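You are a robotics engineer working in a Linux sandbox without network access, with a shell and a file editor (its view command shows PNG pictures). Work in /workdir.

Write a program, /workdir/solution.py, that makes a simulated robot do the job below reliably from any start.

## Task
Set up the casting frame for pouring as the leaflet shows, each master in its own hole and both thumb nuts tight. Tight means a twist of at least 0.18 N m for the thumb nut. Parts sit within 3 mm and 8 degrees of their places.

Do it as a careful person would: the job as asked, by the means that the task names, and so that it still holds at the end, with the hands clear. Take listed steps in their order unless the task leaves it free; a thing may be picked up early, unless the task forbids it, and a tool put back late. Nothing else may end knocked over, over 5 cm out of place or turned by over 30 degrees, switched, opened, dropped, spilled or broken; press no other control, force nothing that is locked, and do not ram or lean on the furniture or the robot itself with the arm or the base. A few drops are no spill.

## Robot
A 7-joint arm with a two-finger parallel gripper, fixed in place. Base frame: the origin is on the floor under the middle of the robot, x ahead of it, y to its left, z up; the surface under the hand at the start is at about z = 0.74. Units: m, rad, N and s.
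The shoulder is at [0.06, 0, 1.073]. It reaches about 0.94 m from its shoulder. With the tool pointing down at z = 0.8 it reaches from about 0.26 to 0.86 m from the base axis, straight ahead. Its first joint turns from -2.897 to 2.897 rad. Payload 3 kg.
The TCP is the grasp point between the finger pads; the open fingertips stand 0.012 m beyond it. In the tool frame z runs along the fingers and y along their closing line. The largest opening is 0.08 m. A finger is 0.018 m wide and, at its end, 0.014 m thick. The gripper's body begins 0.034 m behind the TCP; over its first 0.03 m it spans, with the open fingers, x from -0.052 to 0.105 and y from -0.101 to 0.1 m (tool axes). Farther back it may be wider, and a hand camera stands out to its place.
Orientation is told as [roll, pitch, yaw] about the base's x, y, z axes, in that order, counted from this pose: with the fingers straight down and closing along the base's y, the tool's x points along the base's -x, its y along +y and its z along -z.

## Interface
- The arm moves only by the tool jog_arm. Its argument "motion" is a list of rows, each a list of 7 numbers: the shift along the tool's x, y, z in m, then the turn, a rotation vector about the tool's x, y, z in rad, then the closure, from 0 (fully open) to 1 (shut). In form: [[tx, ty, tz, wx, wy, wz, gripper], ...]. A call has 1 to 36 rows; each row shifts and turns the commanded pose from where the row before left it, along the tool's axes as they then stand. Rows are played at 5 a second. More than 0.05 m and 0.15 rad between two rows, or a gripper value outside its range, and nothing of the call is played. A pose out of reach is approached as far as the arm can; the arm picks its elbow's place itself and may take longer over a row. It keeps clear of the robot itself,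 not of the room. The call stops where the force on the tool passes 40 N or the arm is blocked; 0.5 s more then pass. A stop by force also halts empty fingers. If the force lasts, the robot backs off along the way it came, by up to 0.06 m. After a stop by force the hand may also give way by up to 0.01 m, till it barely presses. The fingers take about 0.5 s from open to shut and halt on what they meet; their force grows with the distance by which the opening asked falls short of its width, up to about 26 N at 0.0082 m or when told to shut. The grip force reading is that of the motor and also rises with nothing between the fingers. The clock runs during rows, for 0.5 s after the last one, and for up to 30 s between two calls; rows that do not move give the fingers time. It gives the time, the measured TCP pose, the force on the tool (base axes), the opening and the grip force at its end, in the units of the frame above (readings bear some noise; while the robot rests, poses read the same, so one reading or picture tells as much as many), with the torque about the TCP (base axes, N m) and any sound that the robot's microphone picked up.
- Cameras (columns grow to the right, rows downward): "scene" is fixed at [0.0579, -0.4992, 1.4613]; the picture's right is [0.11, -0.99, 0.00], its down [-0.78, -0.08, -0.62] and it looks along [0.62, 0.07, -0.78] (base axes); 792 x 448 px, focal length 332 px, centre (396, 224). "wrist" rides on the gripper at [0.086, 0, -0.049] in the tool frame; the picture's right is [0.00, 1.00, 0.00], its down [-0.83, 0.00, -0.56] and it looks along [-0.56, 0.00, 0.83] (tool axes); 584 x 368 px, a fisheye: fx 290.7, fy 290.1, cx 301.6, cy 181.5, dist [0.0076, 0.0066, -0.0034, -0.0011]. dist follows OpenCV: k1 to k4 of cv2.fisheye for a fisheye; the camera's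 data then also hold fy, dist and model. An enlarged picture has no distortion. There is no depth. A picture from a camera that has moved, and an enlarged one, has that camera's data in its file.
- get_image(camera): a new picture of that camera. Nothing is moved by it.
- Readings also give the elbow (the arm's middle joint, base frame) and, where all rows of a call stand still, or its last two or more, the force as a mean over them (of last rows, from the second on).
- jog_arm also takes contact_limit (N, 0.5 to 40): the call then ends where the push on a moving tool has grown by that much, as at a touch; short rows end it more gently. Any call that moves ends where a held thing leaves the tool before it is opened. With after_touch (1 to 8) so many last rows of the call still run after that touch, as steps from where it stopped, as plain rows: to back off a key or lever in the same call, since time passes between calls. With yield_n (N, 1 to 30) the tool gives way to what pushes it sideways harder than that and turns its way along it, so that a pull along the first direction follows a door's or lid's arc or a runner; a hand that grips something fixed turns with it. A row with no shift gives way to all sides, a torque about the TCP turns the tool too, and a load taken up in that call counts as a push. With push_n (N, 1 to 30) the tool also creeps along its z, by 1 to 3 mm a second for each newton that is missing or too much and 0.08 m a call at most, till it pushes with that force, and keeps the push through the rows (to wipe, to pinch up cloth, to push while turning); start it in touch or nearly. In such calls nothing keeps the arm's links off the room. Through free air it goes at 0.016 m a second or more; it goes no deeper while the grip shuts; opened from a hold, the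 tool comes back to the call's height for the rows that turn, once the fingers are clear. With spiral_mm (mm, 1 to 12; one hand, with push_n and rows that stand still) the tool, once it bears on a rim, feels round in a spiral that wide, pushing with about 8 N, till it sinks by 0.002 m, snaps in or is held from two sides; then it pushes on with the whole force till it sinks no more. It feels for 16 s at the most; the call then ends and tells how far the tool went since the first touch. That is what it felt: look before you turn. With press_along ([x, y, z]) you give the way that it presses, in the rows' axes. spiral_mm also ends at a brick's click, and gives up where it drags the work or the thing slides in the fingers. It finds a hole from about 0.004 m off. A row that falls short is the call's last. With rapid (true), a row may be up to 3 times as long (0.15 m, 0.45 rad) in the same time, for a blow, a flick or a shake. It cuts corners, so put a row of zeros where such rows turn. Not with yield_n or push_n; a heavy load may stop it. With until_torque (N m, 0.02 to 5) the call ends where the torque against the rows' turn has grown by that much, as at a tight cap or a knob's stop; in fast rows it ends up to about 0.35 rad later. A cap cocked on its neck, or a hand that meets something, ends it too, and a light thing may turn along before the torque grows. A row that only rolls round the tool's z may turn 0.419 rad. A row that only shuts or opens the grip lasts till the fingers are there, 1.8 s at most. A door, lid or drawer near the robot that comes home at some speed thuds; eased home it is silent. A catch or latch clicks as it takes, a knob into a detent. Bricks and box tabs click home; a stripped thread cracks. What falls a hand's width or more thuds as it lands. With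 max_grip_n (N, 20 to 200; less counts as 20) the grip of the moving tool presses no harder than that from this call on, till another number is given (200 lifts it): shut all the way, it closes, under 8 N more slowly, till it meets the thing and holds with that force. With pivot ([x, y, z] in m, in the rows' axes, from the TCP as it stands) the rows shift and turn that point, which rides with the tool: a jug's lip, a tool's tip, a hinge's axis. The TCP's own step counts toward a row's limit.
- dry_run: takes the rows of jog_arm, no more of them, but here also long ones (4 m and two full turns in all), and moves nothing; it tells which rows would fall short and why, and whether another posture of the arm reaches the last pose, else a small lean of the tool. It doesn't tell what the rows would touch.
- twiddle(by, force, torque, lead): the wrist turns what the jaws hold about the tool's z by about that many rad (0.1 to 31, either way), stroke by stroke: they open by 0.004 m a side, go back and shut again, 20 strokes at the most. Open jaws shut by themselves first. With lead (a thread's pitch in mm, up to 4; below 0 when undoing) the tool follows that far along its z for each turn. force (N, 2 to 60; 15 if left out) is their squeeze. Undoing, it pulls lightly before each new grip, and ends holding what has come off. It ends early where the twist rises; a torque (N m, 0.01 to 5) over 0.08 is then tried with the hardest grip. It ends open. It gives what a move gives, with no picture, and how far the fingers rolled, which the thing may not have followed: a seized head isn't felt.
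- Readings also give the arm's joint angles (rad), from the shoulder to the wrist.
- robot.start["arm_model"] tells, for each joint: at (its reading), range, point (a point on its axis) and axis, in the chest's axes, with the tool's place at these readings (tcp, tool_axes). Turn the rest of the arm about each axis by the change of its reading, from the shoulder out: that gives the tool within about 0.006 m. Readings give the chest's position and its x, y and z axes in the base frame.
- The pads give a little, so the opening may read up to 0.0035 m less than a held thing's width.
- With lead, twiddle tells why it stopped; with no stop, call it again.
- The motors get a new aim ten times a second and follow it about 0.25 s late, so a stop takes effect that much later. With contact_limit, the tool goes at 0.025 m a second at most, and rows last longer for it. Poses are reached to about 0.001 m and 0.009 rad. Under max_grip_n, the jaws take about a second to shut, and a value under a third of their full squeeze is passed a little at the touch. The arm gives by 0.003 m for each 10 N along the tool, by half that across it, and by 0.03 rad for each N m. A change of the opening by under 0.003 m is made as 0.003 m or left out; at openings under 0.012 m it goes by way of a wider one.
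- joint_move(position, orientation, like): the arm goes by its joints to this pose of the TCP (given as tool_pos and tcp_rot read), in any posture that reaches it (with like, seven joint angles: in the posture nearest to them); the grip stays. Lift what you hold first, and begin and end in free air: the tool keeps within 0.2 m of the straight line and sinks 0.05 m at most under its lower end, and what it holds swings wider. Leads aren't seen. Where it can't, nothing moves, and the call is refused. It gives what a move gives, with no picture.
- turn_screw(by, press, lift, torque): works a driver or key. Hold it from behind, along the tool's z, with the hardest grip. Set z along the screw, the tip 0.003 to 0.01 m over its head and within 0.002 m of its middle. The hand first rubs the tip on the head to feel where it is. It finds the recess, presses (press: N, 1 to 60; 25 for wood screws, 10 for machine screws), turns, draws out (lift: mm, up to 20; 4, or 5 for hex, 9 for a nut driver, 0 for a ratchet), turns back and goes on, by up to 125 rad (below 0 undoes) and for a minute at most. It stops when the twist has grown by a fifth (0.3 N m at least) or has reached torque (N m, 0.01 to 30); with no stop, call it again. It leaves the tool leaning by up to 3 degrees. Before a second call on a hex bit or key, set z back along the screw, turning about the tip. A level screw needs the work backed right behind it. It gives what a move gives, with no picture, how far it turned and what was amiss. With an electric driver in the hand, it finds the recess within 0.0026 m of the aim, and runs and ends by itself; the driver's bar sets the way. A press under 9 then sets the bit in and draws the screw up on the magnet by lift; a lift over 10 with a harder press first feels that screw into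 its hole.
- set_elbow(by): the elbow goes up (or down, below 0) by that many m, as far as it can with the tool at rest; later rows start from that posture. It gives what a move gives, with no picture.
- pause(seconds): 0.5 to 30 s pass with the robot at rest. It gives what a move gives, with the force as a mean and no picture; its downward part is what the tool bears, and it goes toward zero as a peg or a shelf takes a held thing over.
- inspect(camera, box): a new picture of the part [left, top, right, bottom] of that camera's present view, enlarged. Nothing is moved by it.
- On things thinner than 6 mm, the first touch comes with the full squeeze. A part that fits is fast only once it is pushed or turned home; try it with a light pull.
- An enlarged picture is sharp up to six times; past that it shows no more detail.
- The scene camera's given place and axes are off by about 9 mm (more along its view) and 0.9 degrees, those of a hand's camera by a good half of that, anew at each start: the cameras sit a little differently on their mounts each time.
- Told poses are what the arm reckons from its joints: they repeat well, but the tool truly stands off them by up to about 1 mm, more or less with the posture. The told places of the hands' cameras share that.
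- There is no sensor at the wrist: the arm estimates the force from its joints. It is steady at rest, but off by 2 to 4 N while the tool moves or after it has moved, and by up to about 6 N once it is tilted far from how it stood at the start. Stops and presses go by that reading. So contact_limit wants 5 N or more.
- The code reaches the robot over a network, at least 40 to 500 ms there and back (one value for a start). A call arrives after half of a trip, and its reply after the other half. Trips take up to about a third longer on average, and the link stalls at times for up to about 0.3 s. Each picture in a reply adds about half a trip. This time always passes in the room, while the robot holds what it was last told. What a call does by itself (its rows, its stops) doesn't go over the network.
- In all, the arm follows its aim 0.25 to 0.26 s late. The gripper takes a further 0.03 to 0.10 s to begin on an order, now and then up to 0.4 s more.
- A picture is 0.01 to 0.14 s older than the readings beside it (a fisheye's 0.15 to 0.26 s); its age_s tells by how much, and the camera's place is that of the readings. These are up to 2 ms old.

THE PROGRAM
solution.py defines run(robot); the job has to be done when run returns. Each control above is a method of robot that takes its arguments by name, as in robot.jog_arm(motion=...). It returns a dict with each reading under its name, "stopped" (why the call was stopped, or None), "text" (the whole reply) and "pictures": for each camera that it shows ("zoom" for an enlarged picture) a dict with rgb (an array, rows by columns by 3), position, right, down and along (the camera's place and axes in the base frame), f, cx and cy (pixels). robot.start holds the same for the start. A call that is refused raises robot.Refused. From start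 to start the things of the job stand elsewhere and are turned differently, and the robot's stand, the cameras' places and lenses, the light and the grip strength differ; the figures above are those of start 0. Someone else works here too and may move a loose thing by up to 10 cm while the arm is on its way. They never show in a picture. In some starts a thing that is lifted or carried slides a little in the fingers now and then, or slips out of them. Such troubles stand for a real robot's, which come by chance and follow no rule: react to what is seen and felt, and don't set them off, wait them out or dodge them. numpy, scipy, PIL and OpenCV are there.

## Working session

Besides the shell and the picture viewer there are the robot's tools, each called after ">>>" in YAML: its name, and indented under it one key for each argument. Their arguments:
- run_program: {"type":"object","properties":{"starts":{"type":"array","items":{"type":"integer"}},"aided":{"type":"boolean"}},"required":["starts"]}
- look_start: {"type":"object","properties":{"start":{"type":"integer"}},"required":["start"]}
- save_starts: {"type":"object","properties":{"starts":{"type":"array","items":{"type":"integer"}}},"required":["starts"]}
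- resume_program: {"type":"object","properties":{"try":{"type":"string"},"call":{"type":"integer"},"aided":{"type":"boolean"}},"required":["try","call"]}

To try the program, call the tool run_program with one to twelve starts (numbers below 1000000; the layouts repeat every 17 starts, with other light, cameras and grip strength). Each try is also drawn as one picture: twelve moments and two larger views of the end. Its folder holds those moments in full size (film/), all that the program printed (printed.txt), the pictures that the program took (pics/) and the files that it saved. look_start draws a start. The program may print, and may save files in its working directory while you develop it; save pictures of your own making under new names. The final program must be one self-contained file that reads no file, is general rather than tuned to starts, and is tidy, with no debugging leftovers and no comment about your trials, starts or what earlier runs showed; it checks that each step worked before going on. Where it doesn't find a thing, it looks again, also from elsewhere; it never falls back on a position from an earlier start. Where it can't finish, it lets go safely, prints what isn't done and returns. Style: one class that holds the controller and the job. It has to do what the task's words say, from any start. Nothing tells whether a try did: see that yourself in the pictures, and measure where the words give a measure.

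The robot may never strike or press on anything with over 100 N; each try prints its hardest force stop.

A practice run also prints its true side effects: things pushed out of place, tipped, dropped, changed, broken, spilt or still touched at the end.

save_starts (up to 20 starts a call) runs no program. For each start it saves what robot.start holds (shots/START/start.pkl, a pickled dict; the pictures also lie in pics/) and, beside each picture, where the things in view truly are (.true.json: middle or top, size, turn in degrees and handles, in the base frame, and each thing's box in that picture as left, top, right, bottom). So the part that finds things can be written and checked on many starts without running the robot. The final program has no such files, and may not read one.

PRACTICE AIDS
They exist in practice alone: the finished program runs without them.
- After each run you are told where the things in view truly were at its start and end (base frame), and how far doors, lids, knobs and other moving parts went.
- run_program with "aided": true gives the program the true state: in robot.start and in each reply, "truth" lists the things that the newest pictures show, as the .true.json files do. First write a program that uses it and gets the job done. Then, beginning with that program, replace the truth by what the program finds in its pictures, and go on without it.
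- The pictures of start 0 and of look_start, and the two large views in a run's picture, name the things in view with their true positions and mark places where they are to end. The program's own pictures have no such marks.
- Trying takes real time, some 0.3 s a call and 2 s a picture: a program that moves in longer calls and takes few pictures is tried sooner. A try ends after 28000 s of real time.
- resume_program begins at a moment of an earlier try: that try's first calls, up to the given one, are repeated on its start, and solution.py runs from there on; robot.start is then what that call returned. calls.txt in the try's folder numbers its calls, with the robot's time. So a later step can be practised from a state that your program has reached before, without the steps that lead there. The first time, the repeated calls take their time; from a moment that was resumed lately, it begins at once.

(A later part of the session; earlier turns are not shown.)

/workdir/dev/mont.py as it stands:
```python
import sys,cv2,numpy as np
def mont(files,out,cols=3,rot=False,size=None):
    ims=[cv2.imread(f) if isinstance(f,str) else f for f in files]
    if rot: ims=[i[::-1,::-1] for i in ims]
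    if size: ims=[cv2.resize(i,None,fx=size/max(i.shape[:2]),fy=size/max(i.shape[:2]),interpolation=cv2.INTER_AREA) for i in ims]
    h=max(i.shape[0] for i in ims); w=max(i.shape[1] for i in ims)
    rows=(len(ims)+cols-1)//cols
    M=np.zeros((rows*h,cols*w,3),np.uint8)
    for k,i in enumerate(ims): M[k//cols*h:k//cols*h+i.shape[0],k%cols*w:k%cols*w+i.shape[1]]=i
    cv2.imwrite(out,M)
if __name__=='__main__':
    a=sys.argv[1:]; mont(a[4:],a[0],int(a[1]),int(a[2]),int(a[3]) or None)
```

```bash
cd /workdir && cat src/e_survey.py
```

```text
    # ---- Finding things

    def votes(self, views, height, names):
        """For each colour, the share of the pictures that show it over each cell of the map, at this height."""
        points = GRID + (self.table + height) * UP
        hits = {name: np.zeros(GRID.shape[:2], np.float32) for name in {*names, "wood", "grey"}}
        for view in views:
            near = norm(points - self.camera(view)[:3, 3]) < 0.6
            pixels = self.project(view, points[near])
            for name in hits:
                hits[name][near] += self.look_up(self.colour(view, name) > self.hand_cover(view), pixels, 0)
        plain = hits["wood"] + hits["grey"] + 0.6
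        return {name: hits[name] / (plain + hits[name] * (name not in ("wood", "grey", "white"))) for name in hits}

    @staticmethod
    def spots(template, yaws, count, apart=0.016):
        """The best places for a template, which is a list of maps, each with a weight and a rectangle in mm."""
        size = int(max(np.hypot(max(-x0, x1), max(-y0, y1)) for _, _, x0, x1, y0, y1 in template) * MM / CELL) + 1
        offsets = np.stack(np.meshgrid(*[np.arange(-size, size + 1) * CELL / MM] * 2, [0]), -1)[:, :, 0]
        best, best_yaw = np.full(GRID.shape[:2], -np.inf), np.zeros(GRID.shape[:2])
        for yaw in np.radians(yaws):
            x, y, _ = np.moveaxis(carry(upright((0, 0, 0), -yaw), offsets), -1, 0)
            score = 0
            for votes, weight, x0, x1, y0, y1 in template:
                kernel = np.clip(np.minimum.reduce([x - x0, x1 - x, y - y0, y1 - y]) * MM / CELL + 0.5, 0, 1)
                score = score + cv2.filter2D(votes, -1, weight * kernel / kernel.sum(), borderType=cv2.BORDER_CONSTANT)
            best_yaw[score > best], best = yaw, np.maximum(score, best)
        found = []
        for _ in range(count):
            cell = np.unravel_index(best.argmax(), best.shape)
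            found.append((best[cell], upright(GRID[cell], best_yaw[cell])))
            local = carry(inverse(found[-1][1]), GRID)
            best[(np.abs(local[..., 0]) < max(apart, template[0][3] * MM)) & (np.abs(local[..., 1]) < apart)] = -np.inf
        return found

    def showing(self, views, point, count=4):
        """The nearest of these pictures in which the hand leaves the point free."""
        views = [view for view in views if not self.look_up(self.hand_cover(view), self.project(view, point), 1)]
        return sorted(views, key=lambda view: norm(self.camera(view)[:3, 3] - point))[:count]

    def spot_plate(self, views):
        """Takes the plate to be the grey rectangle with the red label. Tells whether there is one."""
        votes = self.votes(views, PLATE_TOP, ["label"])
        template = [(votes["grey"], 1, -122, 122, -70, 70), (votes["wood"], -1, -122, 122, -70, 70),
                    (votes["label"], 1, -24, 24, -66, -54), (votes["wood"], 0.5, -145, 145, -95, 95)]
        for score, spot in self.spots(template, range(0, 360, 4), 3, 0.05):
            spot = shifted(spot, self.table * UP)
            for view in self.showing(views, spot[:3, 3], 2) if score > 0.5 else []:
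                plate, agreement, _ = self.fit_plate([view], spot, (9, 9, 9, 1.5, 1.5, 5))
                if agreement > 0.5 and self.filling(LABEL, [view], [self.hand_cover(view)], plate) > 0.4:
                    self.plate = upright((*plate[:2, 3], self.table), yaw_of(plate))
                    return True
        return False

    def spot_leaflet(self, views, wood, grey):
        wood = np.where((np.abs(carry(inverse(self.plate), GRID)[..., :2]) < [0.125, 0.075]).all(-1), 0.8, wood).astype(np.float32)
        template = [(wood, -1, -205, 205, 4, 60), (wood, 1, -210, 210, -24, -4), (grey, 0.5, -205, 205, 4, 30),
                    (wood, 0.5, 220, 250, -10, 40), (wood, 0.5, -250, -220, -10, 40)]
        bearing = np.degrees(polar(self.plate[:3, 3])[0])
        (score, spot), = self.spots(template, bearing - 90 + np.arange(-70, 70, 2), 1)
        if score > 0.8:
            spot = shifted(spot, self.table * UP)
            views = self.showing(views, spot[:3, 3])
            self.leaflet = self.fit(LEAFLET, views, [self.hand_cover(view) for view in views], spot, (9, 9, 0.1, 0.1, 0.1, 3))[0]

    def candidates(self, shape, votes, count):
        """Poses, and for small parts mere places, at which the maps suggest a part of this sort."""
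        maps = {height: layer[shape.colour] for height, layer in votes.items()}
        if shape.family == "wall":
            half = shape.radius / MM
            filled = (maps[22] + maps[34] + 2 * maps[72]) / 4
            spots = self.spots([(filled, 1, -half, half, -3, 3), (filled, -0.5, -half - 30, half + 30, -16, 16)], range(0, 180, 3), count)
            return [shifted(spot, (self.table + 6 * MM) * UP) for score, spot in spots if score > 0.2]
        if shape.family == "bar":
            spots = self.spots([(maps[10], 1, -119, 119, -9, 9), (maps[10], -1, -150, 150, -30, 30)], range(0, 180, 3), count)
            return [shifted(spot, self.table * UP) for score, spot in spots if score > 0.2]
        filled = np.maximum.reduce([maps[10], maps[22], maps[34]])
        spots = self.spots([(filled, 1, -6, 6, -6, 6), (filled, -1, -34, 34, -34, 34)], [0], count)
        return [shifted(spot, self.table * UP + shape.middle) for score, spot in spots if score > 0.2]

    def is_vacant(self, point):
        """Whether a part that is still to be found could have its middle here."""
        if self.leaflet is not None:
            x, y, _ = carry(inverse(self.leaflet), point)
            if abs(x) < 0.21 and y > 0:
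                return False
        return polar(point)[1] < 0.97 and all(
            norm(carry(part.pose, part.kind.middle) - point) > 13 * MM for part in self.parts if part.pose is not None)

    def spot_parts(self, views):
        """Maps the table and gives each part that is neither in place nor in the hand the pose that suits the pictures."""
        names = {part.kind.colour for part in self.parts}
        votes = {height: self.votes(views, height * MM, names) for height in (0, 10, 16, 22, 34, 72)}
        self.bare, self.raised = votes[0]["wood"] > 0.6, votes[16]["grey"] > 0.55
        self.spot_leaflet(views, votes[0]["wood"], votes[0]["grey"])
        loose = [part for part in self.parts if not part.done and part is not self.held]
        for part in loose:
            part.pose = None
        for name in sorted({part.name for part in loose}, key=lambda name: (-KINDS[name].radius, name)):
            shape, wanted = KINDS[name], [part for part in loose if part.name == name]
            fits = []
            for spot in self.candidates(shape, votes, 7):
                point = spot[:3, 3] if shape.small else carry(spot, shape.middle)
                shown = self.showing(views, point)
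                if len(shown) > 1 and self.is_vacant(point) and sum(score > 0.7 for _, score in fits) < len(wanted):
                    fits.append(self.fit_anew(shape, shown, point, None, [] if shape.small else [spot]))
            for placed, score in sorted(fits, key=lambda fit: -fit[1]):
                if wanted and score > 0.4 and self.is_vacant(carry(placed, shape.middle)):
                    wanted.pop(0).pose = placed

    def find_plate(self):
        """Sweeps the table till the plate shows, then measures it and the camera's mount from several sides."""
        for bearing in 0, 0.6, -0.6, 0.3, -0.3, 1.1, -1.1, 1.6, -1.6:
            views = []
            for distance, lean in SURVEY_RINGS[:2 if abs(bearing) < 1 else 1]:
                self.travel(from_course([bearing, distance, self.table + 0.24, 0, lean, 0]))
                views.append(self.snap())
            self.balance(views)
            if self.spot_plate(views):
                middle = carry(self.plate, PLATE_TOP * UP)
                views = []
                for side, lean in (-1.5, 0.15), (-0.7, 0.5), (0, -0.15), (0.7, 0.3), (1.6, 0.1), (2.6, 0.45):
                    views += self.look_from([self.viewpoint(middle, 0.27, side * share, lean) for share in (1, 0.7, 0.4)], middle, 0.14)
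                if self.calibrate(views):
                    return
                self.mount, self.plate = np.eye(4), None
        raise Unfinished("the plate was not found")

    def survey(self, needed):
        """Looks the table over, from other places each time, till these parts are found."""
        views = []
        for shift, wide in (0, 1), (0.17, 1.1), (-0.17, 1.25):
            centre = polar(self.plate[:3, 3])[0] + shift
            for way, (distance, lean) in zip((0.36, -0.3), SURVEY_RINGS):
                for bearing in centre + wide * way * np.arange(-2, 3):
                    self.travel(from_course([bearing, distance + 0.2 * shift, self.table + 0.23, 0, lean, 2 * shift]))
                    views.append(self.snap())
            self.balance(views)
            if not self.track_plate(self.showing(views, self.plate[:3, 3], 3)):
                before = self.plate
                if self.spot_plate(views):
                    self.move_plate(before, self.plate)
            self.spot_parts(views)
            if all(part.pose is not None for part in needed):
                return

    def move_plate(self, before, after):
        self.plate = after
        for part in self.parts:
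            if part.done:
                part.pose = after @ inverse(before) @ part.pose

    def track_plate(self, views):
        """Follows the plate's small moves, with what stands on it. Tells whether it was seen."""
        plate, agreement, _ = self.fit_plate(views, self.plate) if views else (None, 0, None)
        if agreement > 0.3:
            self.move_plate(self.plate, upright((*plate[:2, 3], self.table), yaw_of(plate)))
        return agreement > 0.3

    @staticmethod
    def viewpoint(point, distance, side, lean):
        """The tool pose from which the camera looks at a point."""
        tool = upright((0, 0, 0), polar(point)[0] + side) @ pose(turn=(0, lean, 0)) @ FINGERS_DOWN
        camera = tool @ CAMERA
        return shifted(tool, point - distance * camera[:3, 2] - camera[:3, 3])

    def look_from(self, tools, point, radius, subject=None):
        """A list with one enlarged picture, from the first of these poses that is free and has a clear view."""
        tools = np.array(tools)
        relief = self.relief(point, subject)
        costs = self.hindrance(shifted(tools, -20 * MM * UP), np.full(len(tools), 0.08), relief)
        costs[~self.postures(tools)[1] | (tools[:, 2, 3] < self.table + 0.135)] = np.inf
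        if subject is not None:
            sight = point + np.linspace(0.06, 0.7, 60)[:, None] * ((tools @ CAMERA)[:, None, :3, 3] - point)
            costs += 3 * (self.clearance(sight, relief)[0] < 0)
        if not np.isfinite(costs).any():
            return []
        self.travel(tools[np.argmin(costs + 0.01 * np.arange(len(tools)))])
        return [self.snap(point, radius)]

    def close_ups(self, point, radius, subject):
        """Enlarged pictures of a point from the left, the front and the right."""
        views = []
        oblique = (1.0, 0.1), (1.4, 0.3), (0.8, -0.1), (1.0, 0.45), (0.6, -0.3), (0.4, -0.5)
        choices = [oblique, [(0, lean) for lean in (-0.25, 0, 0.3, -0.45, -0.6)], [(-side, lean) for side, lean in oblique]]
        for choice in choices[::1 if to_course(self.tool())[5] > 0 else -1]:
            tools = [self.viewpoint(point, distance, *way) for way in choice for distance in (0.24, 0.3)]
            views += self.look_from(tools, point, radius, subject)
        return views

    def locate(self, part):
        """Measures a part from close by."""
        shape = part.kind
        point = carry(part.pose, shape.middle)
        views = self.close_ups(point, shape.radius + 25 * MM, part)
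        if len(views) < 2:
            raise Setback(f"the {part.name} can't be seen from two sides")
        place = self.plate @ part.place
        expected = [part.pose, place] if norm((place - part.pose)[:3, 3]) < 15 * MM else [part.pose]
        placed, score = self.fit_anew(shape, views, point, part, expected)
        if score < 0.5:
            raise Setback(f"the {part.name} is not where it was")
        part.pose = placed
```

```bash
cd /workdir && cat src/f_plan.py
```

```text
    # ---- Planning grasps

    def relief(self, centre, without=None):
        """Height maps in mm cells of all that stands around a point, widened by a tight and by a roomy margin."""
        origin = np.r_[centre[:2] - 0.25, 0]
        heights = np.full((500, 500), self.table, np.float32)
        if self.raised is not None:
            cells = (origin[:2] + np.stack(np.meshgrid(np.arange(500), np.arange(500)), -1) * MM - GRID[0, 0, :2]) / CELL
            heights += PLATE_TOP * self.look_up(self.raised, cells, 0)
        things = [(part.pose, part.kind.skin) for part in self.parts if part is not without and part is not self.held]
        for placed, points in [*things, (self.plate, PLATE_SKIN), (self.leaflet, LEAFLET.skin)]:
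            if placed is not None:
                points = carry(placed, points)
                cells = np.round((points - origin)[:, :2] / MM).astype(int)
                inside = ((cells >= 0) & (cells < 500)).all(1)
                np.maximum.at(heights, (cells[inside, 1], cells[inside, 0]), points[inside, 2].astype(np.float32))
        return origin, [cv2.dilate(heights, cv2.getStructuringElement(cv2.MORPH_ELLIPSE, (size, size))) for size in (5, 13)]

    def clearance(self, points, relief):
        """How high the lowest of each row of points is over the tight and over the roomy map."""
        origin, maps = relief
        columns, rows = np.moveaxis(np.clip(np.round((points - origin)[..., :2] / MM), 0, 499).astype(int), -1, 0)
        return [(points[..., 2] - heights[rows, columns]).min(-1) for heights in maps]

    def hindrance(self, tools, openings, relief):
        """For hands that come straight down to these poses: 0 with room to spare, more if tight, infinite if they hit."""
        costs = np.zeros(len(tools))
        for first in range(0, len(tools), 200):
            some = slice(first, first + 200)
            points = (HAND + openings[some, None, None] * HAND_TRAVEL) @ tools[some, :3, :3].transpose(0, 2, 1) + tools[some, None, :3, 3]
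            tight, roomy = self.clearance(points, relief)
            body = self.clearance(points[:, -len(BODY):], relief)[1]
            costs[some] = np.where((tight > 1.2 * MM) & (body > 2 * MM), 1.0 * (roomy < 1.2 * MM) + 0.5 * (body < 6 * MM), np.inf)
        return costs

    def effort(self, tools, openings, relief):
        """The hindrance of these tool poses, with a cost for lean and for postures near the arm's limits."""
        costs = self.hindrance(tools, openings, relief)
        free = np.flatnonzero(np.isfinite(costs) & (tools[:, 2, 2] < -0.4))
        costs[np.setdiff1d(np.arange(len(tools)), free)] = np.inf
        if len(free):
            angles, reached = self.postures(tools[free])
            _, _, axes, points = self.chain(angles)
            for aside in -0.06, 0, 0.06:
                reached &= self.clearance(WRIST + (points + aside * axes)[:, 5:6], relief)[1] > 0
            strain = 0.25 * np.abs(angles[:, 6] + 0.3) + 2 * np.maximum(0, 1.0 - angles[:, 3]) + np.arccos(-tools[free, 2, 2].clip(-1, 1))
            costs[free] += np.where(reached, strain, np.inf)
        return costs

    @staticmethod
    def grasp(contact, yaw, pitch, depth, width, cost, lean=0.0):
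        """A grasp in a part's frame that meets the contact point this far beyond the TCP."""
        tool = upright(contact, yaw) @ pose(turn=(0, pitch, 0)) @ pose(turn=(lean, 0, 0)) @ FINGERS_DOWN @ pose((0, 0, -depth))
        return SimpleNamespace(tool=tool, contact=np.array(contact), width=width, cost=cost + abs(pitch) + 40 * abs(lean))

    @staticmethod
    def bulges(points):
        """Where pads that close along y would meet a figure squarely: the middle, the width and a cost for each place."""
        found = []
        for level in np.arange(52, 9, -1.5) * MM:
            band = points[np.abs(points[:, 2] - level) < 4 * MM]
            if len(band) < 30:
                continue
            sinkings = [(side * band[:, 1]).max() - side * band[:, 1] for side in (1, -1)]
            left, right = (band[sinking < 0.3 * MM].mean(0) for sinking in sinkings)
            small, large = sorted((sinking < MM).sum() for sinking in sinkings)
            contact, width, skew = (left + right) / 2, left[1] - right[1], norm((left - right)[[0, 2]])
            if (width > 10 * MM and skew < 0.25 * width and large < 2.5 * small and abs(contact[2] - level) < 2 * MM
                    and all(abs(contact[2] - other[0][2]) > 2.5 * MM for other in found)):
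                found.append((contact, width, 6 * skew / width + 6 * MM / width + 4 / small))
        return found

    def figure_grasps(self, shape):
        """Grasps whose pads meet a master or a nut at two opposite bulges and nowhere else."""
        grasps = []
        for yaw in np.radians(np.arange(0, 360, 15)):
            bulges = self.bulges(carry(upright((0, 0, 0), -yaw), shape.skin))
            for (contact, width, cost), pitch, depth in product(bulges, np.radians(PITCHES), np.array([2, 5, 7.5, 9]) * MM):
                grasp = self.grasp(carry(upright((0, 0, 0), yaw), contact), yaw, pitch, depth, width, cost + 60 * abs(depth - 3 * MM))
                x, y, z = carry(inverse(grasp.tool), shape.skin).T
                between = (np.abs(x) < 10 * MM) & (z < 12.5 * MM)
                if z.min() > -31 * MM and (np.abs(y) - 5 * MM * (z < -7 * MM))[between].max() < width / 2 + 0.6 * MM:
                    grasps.append(grasp)
        return grasps

    def grasps(self, part):
        shape = part.kind
        if part.name not in self.known_grasps:
            top, ways = 2 * shape.middle[2], (0, np.pi)
            if shape.family == "wall":
                choices = product(np.arange(-54, 55, 9) * MM, ways, np.radians([0, -12, 12, -25, 25]), (0, 4 * MM), (0, -0.06, 0.06))
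                grasps = [self.grasp((x, 0, top - 4 * MM), yaw, pitch, depth, 6 * MM, 25 * abs(x) + 100 * depth + 3 * abs(pitch), lean)
                          for x, yaw, pitch, depth, lean in choices]
            elif shape.family == "bar":
                choices = product(np.arange(-45, 46, 15) * MM, ways, np.radians(PITCHES[:7]), (7.5 * MM, 10 * MM))
                grasps = [self.grasp((x, 0, top / 2), yaw, pitch, depth, 20 * MM, 40 * abs(x) + 100 * depth)
                          for x, yaw, pitch, depth in choices]
            else:
                grasps = self.figure_grasps(shape)
            self.known_grasps[part.name] = grasps
        return self.known_grasps[part.name]

    def parking_spots(self, part):
        """Bare places on the table, within easy reach, the roomiest and nearest first."""
        bare = cv2.morphologyEx(self.bare.astype(np.uint8), cv2.MORPH_CLOSE, np.ones((3, 3)))
        for other in self.parts:
            if other.pose is not None and other is not self.held:
                columns, rows = np.round((carry(other.pose, other.kind.skin) - GRID[0, 0])[:, :2].T / CELL).astype(int)
                bare[rows.clip(0, len(bare) - 1), columns.clip(0, bare.shape[1] - 1)] = 0
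        room = cv2.distanceTransform(bare, cv2.DIST_L2, 5) * CELL
        distance = norm(GRID - SHOULDER)
        merit = np.minimum(room, 0.13) - 0.06 * norm((GRID - part.pose[:3, 3])[..., :2]) - 0.5 * np.maximum(np.abs(distance - 0.58) - 0.1, 0)
        merit[(room < 35 * MM) | (distance < 0.36) | (distance > 0.76)] = -np.inf
        spots = []
        while len(spots) < 4 and np.isfinite(merit).any():
            spots.append(GRID[np.unravel_index(merit.argmax(), merit.shape)])
            merit[norm(GRID - spots[-1]) < 0.08] = -np.inf
        return spots

    def parking_poses(self, part, attitude):
        """For each parking spot, the poses in which a part would rest there in this attitude, turned all ways."""
        shape = part.kind
        attitude = pose(turn=turn_of(attitude)) @ pose(-shape.middle)
        lift = self.table - carry(attitude, shape.corners)[:, 2].min()
        for spot in self.parking_spots(part):
            poses = np.array([upright(spot + lift * UP, yaw) @ attitude for yaw in np.arange(24) * np.pi / 12])
            relief = self.relief(spot, part)
            free = self.clearance(np.array([carry(placed, shape.skin[::7]) for placed in poses]), relief)[1] > -MM
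            if free.any():
                yield poses[free], relief

    def best_pairing(self, grasps, costs, goals, relief):
        """The cheapest grasp and goal with which the hand has room at the goal, or None."""
        order = np.argsort(costs)[:np.isfinite(costs).sum()]
        batch = max(1, 500 // len(goals))
        for first in range(0, len(order), batch):
            some = order[first:first + batch]
            tools = np.array([goal @ grasps[index].tool for index in some for goal in goals])
            openings = np.repeat([grasps[index].width + RELEASE for index in some], len(goals))
            totals = self.effort(tools, openings, relief).reshape(len(some), -1) + costs[some, None]
            if np.isfinite(totals).any():
                row, column = np.unravel_index(totals.argmin(), totals.shape)
                return grasps[some[row]], goals[column]
        return None

    def grasp_costs(self, part):
        grasps = self.grasps(part)
        tools, widths = np.array([part.pose @ grasp.tool for grasp in grasps]), np.array([grasp.width for grasp in grasps])
        return self.effort(tools, widths + RELEASE + MM, self.relief(part.pose[:3, 3])) + [grasp.cost for grasp in grasps]

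    def plan_placing(self, part, costs):
        """A grasp that suits both where the part is and its place in the frame, with that place; or None."""
        shape, grasps, place = part.kind, self.grasps(part), self.plate @ part.place
        twins = np.array([place @ upright((0, 0, 0), spin) for spin in np.linspace(0, 2 * np.pi, shape.turns or 24, endpoint=False)])
        steep = np.array([-grasp.tool[2, 2] for grasp in grasps]) > (0.99 if shape.family == "nut" else 0.8)
        return self.best_pairing(grasps, np.where(steep, costs, np.inf), twins, self.relief(place[:3, 3], part))

    def plan_parking(self, part, grasps, costs):
        """A grasp and a roomy spot to set a part down, upright or else with its top to the robot; or None."""
        for attitude in np.eye(4), part.pose:
            for poses, relief in self.parking_poses(part, attitude):
                if tilt_of(poses[0]) > 0.5:
                    poses = poses[poses[:, :2, 2] @ heading(polar(poses[0, :3, 3])[0])[:2] < 0]
                pairing = self.best_pairing(grasps, costs, poses, relief) if len(poses) else None
                if pairing:
                    return pairing
        return None

    def free_run(self, points, way, relief, longest):
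        """How far these points of a thing on the table can slide this way before they meet something."""
        runs = np.arange(0, longest + MM, 2 * MM)
        blocked = self.clearance(points + runs[:, None, None] * way, relief)[0] < 0
        return runs[blocked.argmax() - 1] * (not blocked[0]) if blocked.any() else longest

    def plan_raking(self, bar):
        """A pose of the open hand behind a bar that lies too far off, and the pull that brings it nearer; or None."""
        side = np.sign(bar.pose[:2, 1] @ (bar.pose[:2, 3] - SHOULDER[:2]))
        hooks = [self.grasp((x, side * (15 + 9 * np.cos(pitch) + 9.5 * np.tan(abs(pitch))) * MM, (3 + 9 * np.sin(abs(pitch))) * MM),
                            yaw, pitch, 12 * MM, RAKE, 20 * abs(x))
                 for x, yaw, pitch in product(np.arange(-120, 121, 15) * MM, (-np.pi / 2, np.pi / 2), np.radians(PITCHES[:9]))]
        tools = np.array([bar.pose @ hook.tool for hook in hooks])
        costs = self.effort(tools, np.full(len(tools), RAKE), self.relief(bar.pose[:3, 3])) + [hook.cost for hook in hooks]
        way = -side * bar.pose[:3, 1] * [1, 1, 0]
        top = carry(bar.pose, block(np.arange(-119, 120, 2), (-side * 10,), (8,)))
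        run = self.free_run(top, way, self.relief(bar.pose[:3, 3], bar), 50 * MM)
        return (tools[costs.argmin()], (max(run, 20 * MM) + 5 * MM) * way) if np.isfinite(costs).any() else None
```

```bash
cd /workdir && cat src/g_job.py
```

```text
    # ---- Moving

    def move(self, path, **options):
        """A jog that must not be stopped."""
        stopped = self.jog(path, **options)
        self.check_hold()
        if stopped:
            raise Setback(f"the arm was stopped: {stopped}")

    def check_hold(self):
        if self.held is not None:
            part, part.pose = self.held, self.tool() @ self.in_hand
            if self.reading["width"] < 2.5 * MM:
                self.held = None
                raise Setback(f"the {part.name} slipped out of the fingers")

    def cruising_height(self, *tools):
        """The TCP's height at which the hand and its load, turned like these poses or as now, pass over the studs."""
        points = HAND if self.held is None else np.vstack([HAND, carry(self.in_hand, self.held.kind.corners)])
        hanging = max(-(points @ tool[2, :3]).min() for tool in (self.tool(), *tools))
        return self.table + STUD_TOP + 25 * MM + max(hanging, 30 * MM)

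    def travel(self, goal):
        """Goes up, round the base and down to a pose in free air."""
        start, end = to_course(self.tool()), to_course(goal)
        courses = [start, start.copy(), end.copy(), end]
        height = self.cruising_height(*map(from_course, np.linspace(start, end, 9)))
        for course in courses[1:3]:
            course[2] = max(course[2], height)
        if abs(end[0] - start[0]) > 0.12 or abs(end[5] - start[5]) > 0.3:
            courses[2:2] = [np.minimum(course, [9, 0.72, 9, 9, 9, 9]) for course in courses[1:3]]
        path = []
        for a, b in zip(courses, courses[1:]):
            length = abs(b[0] - a[0]) * max(a[1], b[1]) + norm((b - a)[1:3])
            count = int(np.ceil(max(length, (abs(b[5] - a[5] + b[0] - a[0]) + norm((b - a)[3:5])) / 3.2) / 0.04))
            path += [from_course(a + (b - a) * (index + 1) / count) for index in range(count)]
        self.move(path, rest=2)
        for remedy in "jog", "joints", "jog":
            miss = inverse(goal) @ self.tool()
            if norm(miss[:3, 3]) < 4 * MM and norm(turn_of(miss)) < 0.03:
                break
            if remedy == "jog":
                self.move([goal], step=0.02, rest=2)
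            else:
                self.change_posture(goal)

    def change_posture(self, goal):
        """Reaches a pose by the joints, high over the table, in the usual posture."""
        high = shifted(goal, max(0, self.cruising_height(goal) + 0.05 - goal[2, 3]) * UP)
        self.jog([shifted(self.tool(), max(0, high[2, 3] - self.tool()[2, 3]) * UP)])
        try:
            self.reading = self.robot.joint_move(
                position=high[:3, 3].tolist(), like=self.postures([high])[0][0].tolist(),
                orientation=Rotation.from_matrix((high @ FINGERS_DOWN)[:3, :3]).as_euler("xyz").tolist())
        except self.robot.Refused:
            raise Setback("a pose is out of the arm's reach") from None

    def lower(self, goal, limit=8):
        """Comes straight down to a pose, mending its line on the way. Tells whether it touched something."""
        for height, step in (25 * MM, 10 * MM), (7 * MM, 4 * MM), (2 * MM, 2 * MM), (0, 1 * MM):
            above = self.tool()[2, 3] - goal[2, 3]
            if above > height + MM or height == 0:
                path = [shifted(goal, max(height, above - 3 * MM) * UP), shifted(goal, height * UP)]
                stopped = self.jog(path, step=step, contact_limit=limit)
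                self.check_hold()
                if stopped:
                    return True
        return False

    def rise(self, by):
        self.move([shifted(self.tool(), by * UP)], step=0.012)

    def withdraw(self):
        self.rise(max(0, self.cruising_height() - self.tool()[2, 3]))

    # ---- Handling

    def pick(self, part, grasp):
        """Checks from just above that the part is still there, grips it and lifts it."""
        shape, tool = part.kind, part.pose @ grasp.tool
        relief = self.relief(tool[:3, 3])
        openings = grasp.width + np.array([22, 16, 12, 8]) * MM
        costs = self.hindrance(np.array([tool] * len(openings)), openings, relief)
        self.set_opening(openings[costs.argmin() if np.isfinite(costs).any() else -1])
        top = carry(part.pose, shape.corners)[:, 2].max()
        self.travel(shifted(tool, (top + 45 * MM - tool[2, 3]) * UP))
        point = carry(part.pose, shape.middle)
        view = self.snap(point, shape.radius + 15 * MM)
        placed, score = self.fit(shape, [view], [self.cover(view, point, part)], part.pose, (0.7, 0.7, 0.1, 0.1, 0.1, 0.5), coarse=(3,))
        if score < 0.3:
            raise Setback(f"the {part.name} has been moved")
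        if self.lower(placed @ grasp.tool):
            raise Setback(f"the hand met something on its way to the {part.name}")
        self.set_opening(0, max_grip_n=GRIP)
        self.jog([], rest=2)
        if abs(self.reading["width"] + MM - grasp.width) > 4 * MM:
            self.set_opening(max(self.reading["width"], grasp.width) + RELEASE)
            raise Setback(f"the fingers missed the {part.name}")
        self.held, self.contact = part, grasp.contact
        self.in_hand = self.gripped = self.settled(shape, inverse(self.tool()) @ placed)
        self.move([shifted(self.tool(), 16 * MM * UP)], step=4 * MM, contact_limit=25)

    def settled(self, shape, in_hand):
        """A part's pose in the hand once the pads have centred it and squared its flat faces."""
        if not shape.small:
            across, contact = in_hand[:3, 1] * np.sign(in_hand[1, 1]), carry(in_hand, self.contact)
            in_hand = pose(contact, np.cross(across, [0, 1, 0])) @ pose(-contact) @ in_hand
        return shifted(in_hand, [0, -carry(in_hand, self.contact)[1], 0])

    def measure_held(self):
        """Measures how the part sits in the fingers: much as it was gripped, unless it has plainly slid."""
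        shape = self.held.kind
        view = self.snap(carry(self.tool() @ self.in_hand, shape.middle), shape.radius + 12 * MM) if shape.small else self.snap()
        cover, gripped = [self.hand_cover(view)], view.tool @ self.gripped
        frame = view.tool @ pose(carry(self.gripped, self.contact))
        firm, loose = IN_HAND_SPREADS[shape.small]
        placed, score = self.fit(shape, [view], cover, gripped, firm, frame, coarse=())
        for drop in (0, 6 * MM) if score < 0.85 else ():
            slid, better = self.fit(shape, [view], cover, shifted(gripped, -drop * UP), loose, frame)
            if better > score + 0.1:
                placed, score = slid, better - 0.08
                self.gripped = inverse(view.tool) @ slid
        if shape.small and score < 0.35:
            raise Setback(f"the {self.held.name} does not sit in the fingers as it should")
        self.in_hand, self.held.pose = inverse(view.tool) @ placed, placed

    def release(self):
        self.held.pose, self.held = self.tool() @ self.in_hand, None
        self.set_opening(self.reading["width"] + RELEASE + MM)
        self.jog([], rest=1)
        self.withdraw()

    def holding_pose(self, goal):
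        """The tool's pose for the held part at a goal."""
        shape = self.held.kind
        return (goal if shape.turns else self.nearest_twin(shape, goal, self.tool() @ self.in_hand)) @ inverse(self.in_hand)

    def set_down(self, goal):
        """Puts the held part on the table."""
        self.travel(shifted(goal @ inverse(self.in_hand), 30 * MM * UP))
        self.measure_held()
        tool = goal @ inverse(self.in_hand)
        if not self.lower(shifted(tool, 2 * MM * UP)):
            self.jog([shifted(tool, -4 * MM * UP)], step=0.7 * MM, contact_limit=5)
        self.release()

    def insert(self, goal):
        """Lines the held part up with the plate by sight and lowers it home, trying a little aside where it is stopped."""
        part, place = self.held, inverse(self.plate) @ goal
        entry, slack, push = INSERTIONS.get(part.name, INSERTIONS["master"])
        self.travel(shifted(goal @ inverse(self.in_hand), (max(entry, 40 * MM) + 25 * MM) * UP))
        self.measure_held()
        if not self.track_plate([self.snap(self.plate[:3, 3], 0.2)]):
            raise Setback("the plate is not where it was")
        if not np.isfinite(self.effort(self.holding_pose(self.plate @ place)[None], np.array([self.reading["width"] + 4 * MM]),
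                                       self.relief(goal[:3, 3]))[0]):
            raise Setback(f"the hand has no room with the {part.name} as it is held")
        for aside in ASIDE:
            if self.lower(shifted(self.holding_pose(self.plate @ place), (entry + 5 * MM) * UP)):
                self.rise(8 * MM)
            self.measure_held()
            self.track_plate([self.snap(self.plate[:3, 3], 0.2)])
            tool = self.holding_pose(self.plate @ place)
            tool = shifted(tool, aside @ [np.cross(UP, tool[:3, 1]), tool[:3, 1] * [1, 1, 0]])
            if not self.lower(shifted(tool, (entry + MM) * UP), push):
                self.jog([shifted(tool, -3 * MM * UP)], step=1.2 * MM, contact_limit=push)
                self.check_hold()
            if part.pose[2, 3] - (self.plate @ place)[2, 3] < slack:
                return
            self.rise((self.plate @ place)[2, 3] + entry + 9 * MM - part.pose[2, 3])
        raise Setback(f"the {part.name} does not go home")

    def tighten(self, nut):
        """Runs the nut between the fingers down its stud. Tells whether its twist rose to the torque."""
        self.held = None
        for _ in range(8):
            self.reading = self.robot.twiddle(by=31, force=15, torque=TIGHT, lead=1.25)
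            if self.reading["stopped"]:
                break
        tight = "twist" in (self.reading["stopped"] or "")
        nut.pose = self.plate @ nut.place
        self.set_opening(0.046)
        self.withdraw()
        return tight

    def rake(self, tool, pull, opening):
        """Sets the fingers down at a pose and draws what stands before them along the table."""
        self.set_opening(opening)
        self.travel(shifted(tool, 60 * MM * UP))
        if self.lower(tool):
            raise Setback("the hand met something on its way down")
        self.jog([shifted(tool, pull)], step=4 * MM, contact_limit=25)
        self.move([shifted(self.tool(), -5 * MM * pull / norm(pull))], step=2 * MM)
        self.withdraw()

    # ---- The job

    def is_home(self, part):
        place = self.nearest_twin(part.kind, self.plate @ part.place, part.pose)
        miss = inverse(place) @ part.pose
        return norm(carry(miss, part.kind.middle) - part.kind.middle) < 2.2 * MM and norm(turn_of(miss)) < np.radians(6)

    def empty_hand(self):
        """Lifts the hand clear, and sets what it holds down on the table."""
        self.jog([shifted(self.tool(), max(0, self.cruising_height() - self.tool()[2, 3]) * UP)], step=0.012)
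        self.check_hold()
        if self.held is not None:
            grasp = SimpleNamespace(tool=inverse(self.in_hand), width=self.reading["width"])
            pairing = self.plan_parking(self.held, [grasp], np.zeros(1))
            if pairing is None:
                raise Unfinished(f"there is no room to set the {self.held.name} down")
            self.set_down(pairing[1])
        self.set_opening(0.08)

    def draw_plate_near(self):
        """Tows the plate a little by its near stud, if the far stud is beyond the upright hand's reach."""
        near, far = sorted(carry(self.plate, block((-109, 109), (0,), (92,))), key=lambda stud: polar(stud)[1])
        way = (near - far) / norm(near - far)
        if polar(far)[1] < UPRIGHT_REACH + 8 * MM:
            return
        rim = carry(self.plate, block(np.sign(way @ self.plate[:3, 0]) * np.array([134]), np.arange(-70, 71, 2), (8,)))
        wanted = (polar(far)[1] - UPRIGHT_REACH) / max(-way @ heading(polar(far)[0]), 0.3)
        run = self.free_run(rim, way, self.relief(near), min(wanted, 40 * MM - self.plate_drawn))
        tool = upright(near - 22 * MM * way, np.arctan2(way[0], -way[1])) @ FINGERS_DOWN
        tools = np.array([tool, tool @ upright((0, 0, 0), np.pi)])
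        costs = self.effort(tools, np.zeros(2), self.relief(near))
        if run > 5 * MM and np.isfinite(costs).any():
            self.plate_drawn += run
            self.rake(tools[costs.argmin()], (run + 4 * MM) * way, 0)
            self.move_plate(self.plate, shifted(self.plate, run * way))
            if not self.track_plate(self.close_ups(carry(self.plate, PLATE_TOP * UP), 0.14, None)):
                raise Setback("the plate is not where it was drawn to")

    def make_way(self, part, costs):
        """Parks a part for a new grasp, rakes the bar nearer, or parks a neighbour that is in the way."""
        if part.kind.family == "bar":
            raking = self.plan_raking(part)
            if raking:
                part.pose = None
                return self.rake(*raking, RAKE)
        neighbours = [other for other in self.parts if other.kind.small and not other.done and other.pose is not None
                      and norm((other.pose - part.pose)[:3, 3]) < part.kind.radius + 0.08]
        for other in sorted(neighbours, key=lambda other: norm((other.pose - part.pose)[:3, 3])):
            if other is not part:
                self.locate(other)
            pairing = self.plan_parking(other, self.grasps(other), costs if other is part else self.grasp_costs(other))
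            if pairing:
                self.pick(other, pairing[0])
                return self.set_down(pairing[1])
        raise Setback(f"there is no way to grasp the {part.name}")

    def advance(self, part):
        """Measures a part, and either finds it at its place or takes it one move further."""
        self.locate(part)
        part.done = self.is_home(part)
        if part.done:
            return
        costs = self.grasp_costs(part)
        pairing = self.plan_placing(part, costs)
        if pairing is None:
            return self.make_way(part, costs)
        self.pick(part, pairing[0])
        self.insert(pairing[1])
        if part.kind.family == "nut":
            self.tighten(part)
        else:
            self.release()

    def fit_part(self, part):
        """Brings one part to its place, looking the table over after each setback."""
        upset = False
        for _ in range(12):
            try:
                if upset or part.pose is None:
                    self.empty_hand()
                    self.survey([part])
                    upset = False
                if part.pose is None:
                    raise Unfinished(f"the {part.name} was not found")
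                if part.step < 3:
                    self.draw_plate_near()
                self.advance(part)
            except Setback as setback:
                print(f"Trying again: {setback}.")
                upset = True
            if part.done:
                return
        raise Unfinished(f"the {part.name} could not be put in its place")

    def work(self):
        try:
            self.find_plate()
            self.survey(self.parts)
            for part in self.parts:
                self.fit_part(part)
            print("The casting frame is set up.")
        except Unfinished as reason:
            print(f"Not done: {reason}.")


def run(robot):
    FrameSetter(robot).work()
```

```bash
cd /workdir && cat dev/harness.py dev/off.py dev/sh.py; ls dev runs; nproc; free -g
```

```text
import pickle, time, sys, traceback, functools
LOG = open('log.txt', 'w'); DEPTH = [0]; COUNT = [0]; T0 = time.time()
np.set_printoptions(precision=1, suppress=True, linewidth=200)
def ps(T): return 'None' if T is None else '[%.1f %.1f %.1f y%.1f t%.1f]' % (*(T[:3, 3] * 1e3), np.degrees(yaw_of(T)), np.degrees(tilt_of(T)))
def log(s, *a): print('%6.1f #%d' % (s.reading.get('time_s', 0), s.robot.n), ' ' * DEPTH[0], *a, file=LOG, flush=True)
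def state(s): return dict(mount=s.mount, gains=s.gains, table=s.table, plate=s.plate, leaflet=s.leaflet, offset=s.offset.copy(), closure=s.closure, in_hand=s.in_hand,
    held=None if s.held is None else [p is s.held for p in s.parts].index(True), parts=[{k: v for k, v in vars(p).items() if k != 'kind'} for p in s.parts], n=s.robot.n)
class Proxy:
    def __init__(self, r): self.r = r; self.n = 0; self.start = r.start; self.Refused = r.Refused; self.truth = {}
    def __getattr__(self, k):
        def f(**kw):
            self.n += 1; out = getattr(self.r, k)(**kw); self.truth = out.get('truth', self.truth)
            if out.get('stopped') or k in ('twiddle', 'set_elbow', 'joint_move') or out.get('sound') or 'sound' in out.get('text', ''):
                print('%6.1f #%d' % (out.get('time_s', 0), self.n), '      !', k, (out.get('stopped') or '')[:60], ' '.join(l for l in out['text'].split('\n') if l.split(':')[0] in ('fingers rolled', 'force', 'wrist_torque', 'width') or 'sound' in l or 'heard' in l or (k == 'joint_move' and 'joint' in l)), file=LOG, flush=True)
            return out
        return f
class Dev(FrameSetter):
    def snap(self, *a):
        v = super().snap(*a); COUNT[0] += 1; f = sys._getframe(1); tag = f.f_code.co_name
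        while tag in ('look_from', 'close_ups', 'wrapped', '<listcomp>'): f = f.f_back; tag = f.f_code.co_name
        d = dict(vars(v)); d['maps'] = {}; d['rgb'] = cv2.imencode('.png', v.rgb)[1]; d['state'] = state(self); d['truth'] = self.robot.truth
        pickle.dump(d, open(f'v_{COUNT[0]:03d}_{tag.replace("_", "")}.pkl', 'wb')); v.id = COUNT[0]; return v
def wrap_method(name, show):
    base = getattr(FrameSetter, name)
    def wrapped(s, *a, **k):
        if name in ('fit_part', 'empty_hand', 'plan_placing'): pickle.dump({**state(s), 'bare': s.bare, 'raised': s.raised}, open(f'state_{s.robot.n:04d}_{name}.pkl', 'wb'))
        if name == 'fit_part': log(s, '=====', a[0].name, [p is a[0] for p in s.parts].index(True), 'real %.0f' % (time.time() - T0))
        try: r = base(s, *a, **k)
        except Setback as e:
            if not getattr(e, 'seen', 0): log(s, 'SETBACK in', name, e); e.seen = 1
            raise
        t = show(s, r, *a, **k)
        if t is not None: log(s, name, t)
        return r
    setattr(Dev, name, wrapped)
def rel(s, p):
    if p.pose is None: return 'None'
    return ps(inverse(s.nearest_twin(p.kind, s.plate @ p.place, p.pose)) @ p.pose)
def grasp_text(g): return 'at %s pitch %.0f w %.1f' % (g.tool[:3, 3] * 1e3, np.degrees(np.arccos(min(1, -g.tool[2, 2]))), g.width * 1e3)
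def hand_text(s): return '%s %s' % (s.in_hand[:3, 3] * 1e3, np.degrees(turn_of(FINGERS_DOWN @ s.in_hand)))
def truth_text(s, p):
    c = carry(p.pose, p.kind.middle); T = [t for t in s.robot.truth or [] if p.name in t['name']]
    if not T: return ''
    t = min(T, key=lambda t: norm(np.array(t['centre']) - c))
    return ' TRUE d%s tilt %s vs %.0f' % ((np.array(t['centre']) - c) @ s.tool()[:3, :3] * 1e3, t['tilt'], np.degrees(tilt_of(p.pose)))
caller = lambda: sys._getframe(3).f_code.co_name
SHOW = dict(
    fit_part=lambda s, r, p: rel(s, p), empty_hand=lambda s, r, *a: '', rake=lambda s, r, t, p, o: '%s pull %s force %s' % (ps(t @ FINGERS_DOWN), p * 1e3, s.reading['force']),
    calibrate=lambda s, r, v: '%s n%d mount %s %s plate %s' % (r, len(v), s.mount[:3, 3] * 1e3, turn_of(s.mount) * 1e3, ps(s.plate)),
    spot_parts=lambda s, r, v: 'leaflet %s missing %s' % (ps(s.leaflet), [p.name for p in s.parts if p.pose is None]),
    fit_anew=lambda s, r, sh, v, *a: None if caller() == 'spot_parts' else 'v%d %s %.2f' % (v[0].id, ps(r[0]), r[1]),
    fit=lambda s, r, sh, v, c, st, *a, **k: 'v%d %.2f moved %s' % (v[0].id, r[1], ps(inverse(st) @ r[0])) if caller() in ('pick', 'measure_held') else None,
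    fit_plate=lambda s, r, v, st, *a: 'v%d %.2f moved %s' % (v[0].id, r[1], ps(inverse(st) @ r[0])) if caller() == 'track_plate' else None,
    is_home=lambda s, r, p: '%s %s' % (r, rel(s, p)) if norm((s.plate @ p.place - p.pose)[:3, 3]) < .05 else None,
    plan_placing=lambda s, r, *a: r and '%s goal %s' % (grasp_text(r[0]), ps(r[1])), plan_parking=lambda s, r, p, *a: '%s %s' % (p.name, r and '%s goal %s' % (grasp_text(r[0]), ps(r[1]))),
    pick=lambda s, r, p, g: 'width %.1f force %s %s' % (s.reading['width'] * 1e3, s.reading['force'], hand_text(s)),
    measure_held=lambda s, r: hand_text(s) + truth_text(s, s.held),
    lower=lambda s, r, g, *a: '%s miss %s' % (r, (s.tool() - g)[:3, 3] * 1e3),
    insert=lambda s, r, g: rel(s, s.held), set_down=lambda s, r, g: '', tighten=lambda s, r, p: str(r), change_posture=lambda s, r, g: '',
    travel=lambda s, r, g: None if norm((s.tool() - g)[:3, 3]) < .003 else 'miss %s %s' % ((s.tool() - g)[:3, 3] * 1e3, s.reading['joint angles']),
    rise=lambda s, r, b: None if s.held is None else '%.1f' % (b * 1e3))
for name, show in SHOW.items():
    if hasattr(FrameSetter, name): wrap_method(name, show)
def restore(s, d):
    for k, v in d.items():
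        if k not in ('parts', 'held', 'n'): setattr(s, k, v)
    for p, q in zip(s.parts, d['parts']): vars(p).update(q)
    s.held = None if d['held'] is None else s.parts[d['held']]
def run(robot):
    pickle.dump(dict(robot.start), open('start.pkl', 'wb'))
    s = Dev(Proxy(robot))
    try: main(s)
    except Exception: traceback.print_exc(file=LOG); LOG.flush(); raise
    pickle.dump({**state(s), 'bare': s.bare, 'raised': s.raised}, open('state_end.pkl', 'wb')); log(s, 'END real %.0f' % (time.time() - T0))
def main(s): s.work()
import os; os.environ['OPENBLAS_NUM_THREADS']='1'
import glob,pickle,time,sys
exec(compile(''.join(open(f).read() for f in sorted(glob.glob('/workdir/src/*.py'))),'core','exec'),globals())
np.set_printoptions(precision=2,suppress=True,linewidth=180)
def V(run,tag):
    out=[]
    for f in sorted(glob.glob(f'/workdir/runs/{run}/v_*_{tag}.pkl')):
        d=pickle.load(open(f,'rb')); d['rgb']=cv2.imdecode(d['rgb'],1); d['maps']={}; d['file']=f; out.append(SimpleNamespace(**d))
    return out
def S(run):
    class R: start=pickle.load(open(f'/workdir/runs/{run}/start.pkl','rb'))
    s=FrameSetter(R); s.balance(V(run,'survey')); s.truth=pickle.load(open(f'/workdir/runs/{run}/truth.pkl','rb')); return s
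def tpose(t): return upright((*t['centre'][:2],t['foot_top_z'][0]),np.radians(t['yaw']))
def cal(run):
    s=S(run); s.plate=tpose([t for t in s.truth if 'plate' in t['name']][0]); s.true_plate=s.plate; s.ok=s.calibrate(V(run,'plate')); return s
def kindname(t):
    n=t['name']; return 'cone' if 'cone' in n else n.replace(' master','')
def draw(s,v,shape,T,col=(0,255,255),im=None):
    im=np.ascontiguousarray(v.rgb[...,::-1]) if im is None else im
    for q in s.outline(v,shape.pieces if hasattr(shape,'pieces') else shape,T)[2]: cv2.circle(im,tuple(map(int,np.round(q*4))),3,col,-1,shift=2)
    return im
from mont import mont
def restore(s,d):
    for k,v in d.items():
        if k not in('parts','held','n'): setattr(s,k,v)
    for p,q in zip(s.parts,d['parts']): vars(p).update(q)
    s.held=None if d['held'] is None else s.parts[d['held']]
def L(run,n):
    """setter in the state of picture n, and that view"""
    class R: start=pickle.load(open(f'/workdir/runs/{run}/start.pkl','rb'))
    f=glob.glob(f'/workdir/runs/{run}/v_{n:03d}_*.pkl')[0]; d=pickle.load(open(f,'rb')); d['rgb']=cv2.imdecode(d['rgb'],1); d['maps']={}; d['id']=n; d['tag']=f.split('_')[-1][:-4]
    s=FrameSetter(R); restore(s,d['state']); return s,SimpleNamespace(**d)
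def ST(run,name):
    class R: start=pickle.load(open(f'/workdir/runs/{run}/start.pkl','rb'))
    s=FrameSetter(R); restore(s,pickle.load(open(sorted(glob.glob(f'/workdir/runs/{run}/state_{name}*.pkl'))[0],'rb'))); return s
def ps(T): return 'None' if T is None else '[%.1f %.1f %.1f y%.1f t%.1f]' % (*(T[:3, 3] * 1e3), np.degrees(yaw_of(T)), np.degrees(tilt_of(T)))
# sh.py run cols size n... : pictures with the believed poses drawn in
from off import *
a=sys.argv[1:]; ims=[]
for n in a[3:]:
    s,v=L(a[0],int(n)); im=np.ascontiguousarray(v.rgb[...,::-1])
    for p in s.parts:
        T=v.tool@s.in_hand if p is s.held else p.pose
        if T is not None: draw(s,v,p.kind,T,(0,255,255) if p is not s.held else (255,0,255),im)
    im=np.ascontiguousarray(im[::-1,::-1]); cv2.putText(im,f'{n} {v.tag}',(5,25),0,0.9,(255,255,255),2); ims.append(im)
mont(ims,'../m.png',int(a[1]),False,int(a[2]) or None)
dev:
base.py
cal.py
collect.py
d007_full.npy
d007_plate.npy
exp1.py
fitm.py
fitp.py
harness.py
m1.py
m_survey.py
model_cat.json
model_cone.json
model_mushroom.json
model_owl.json
model_pawn.json
model_penguin.json
model_rabbit.json
mont.py
off.py
pk.py
pv.py
refit.py
sh.py
sil.py
t1.py
t10.py
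t11.py
t12.py
t13.py
t14.py
t15.py
t16.py
t17.py
t18.py
t19.py
t2.py
t3.py
t4.py
t5.py
t6.py
t7.py
t8.py
t9.py
vis.py

runs:
002_start1
003_start0
004_start0
005_start0
006_start1
006_start13
006_start18
006_start2
006_start3
006_start4
006_start5
006_start7
006_start8
007_start0
008_start12
009_start0
010_start0
011_start24
011_start36
012_start1
012_start16
012_start2
012_start4
012_start7
012_start8
013_start0
013_start3
015_start0
015_start3
2
               total        used        free      shared  buff/cache   available
Mem:               3           0           3           0           0           3
Swap:              0           0           0
```

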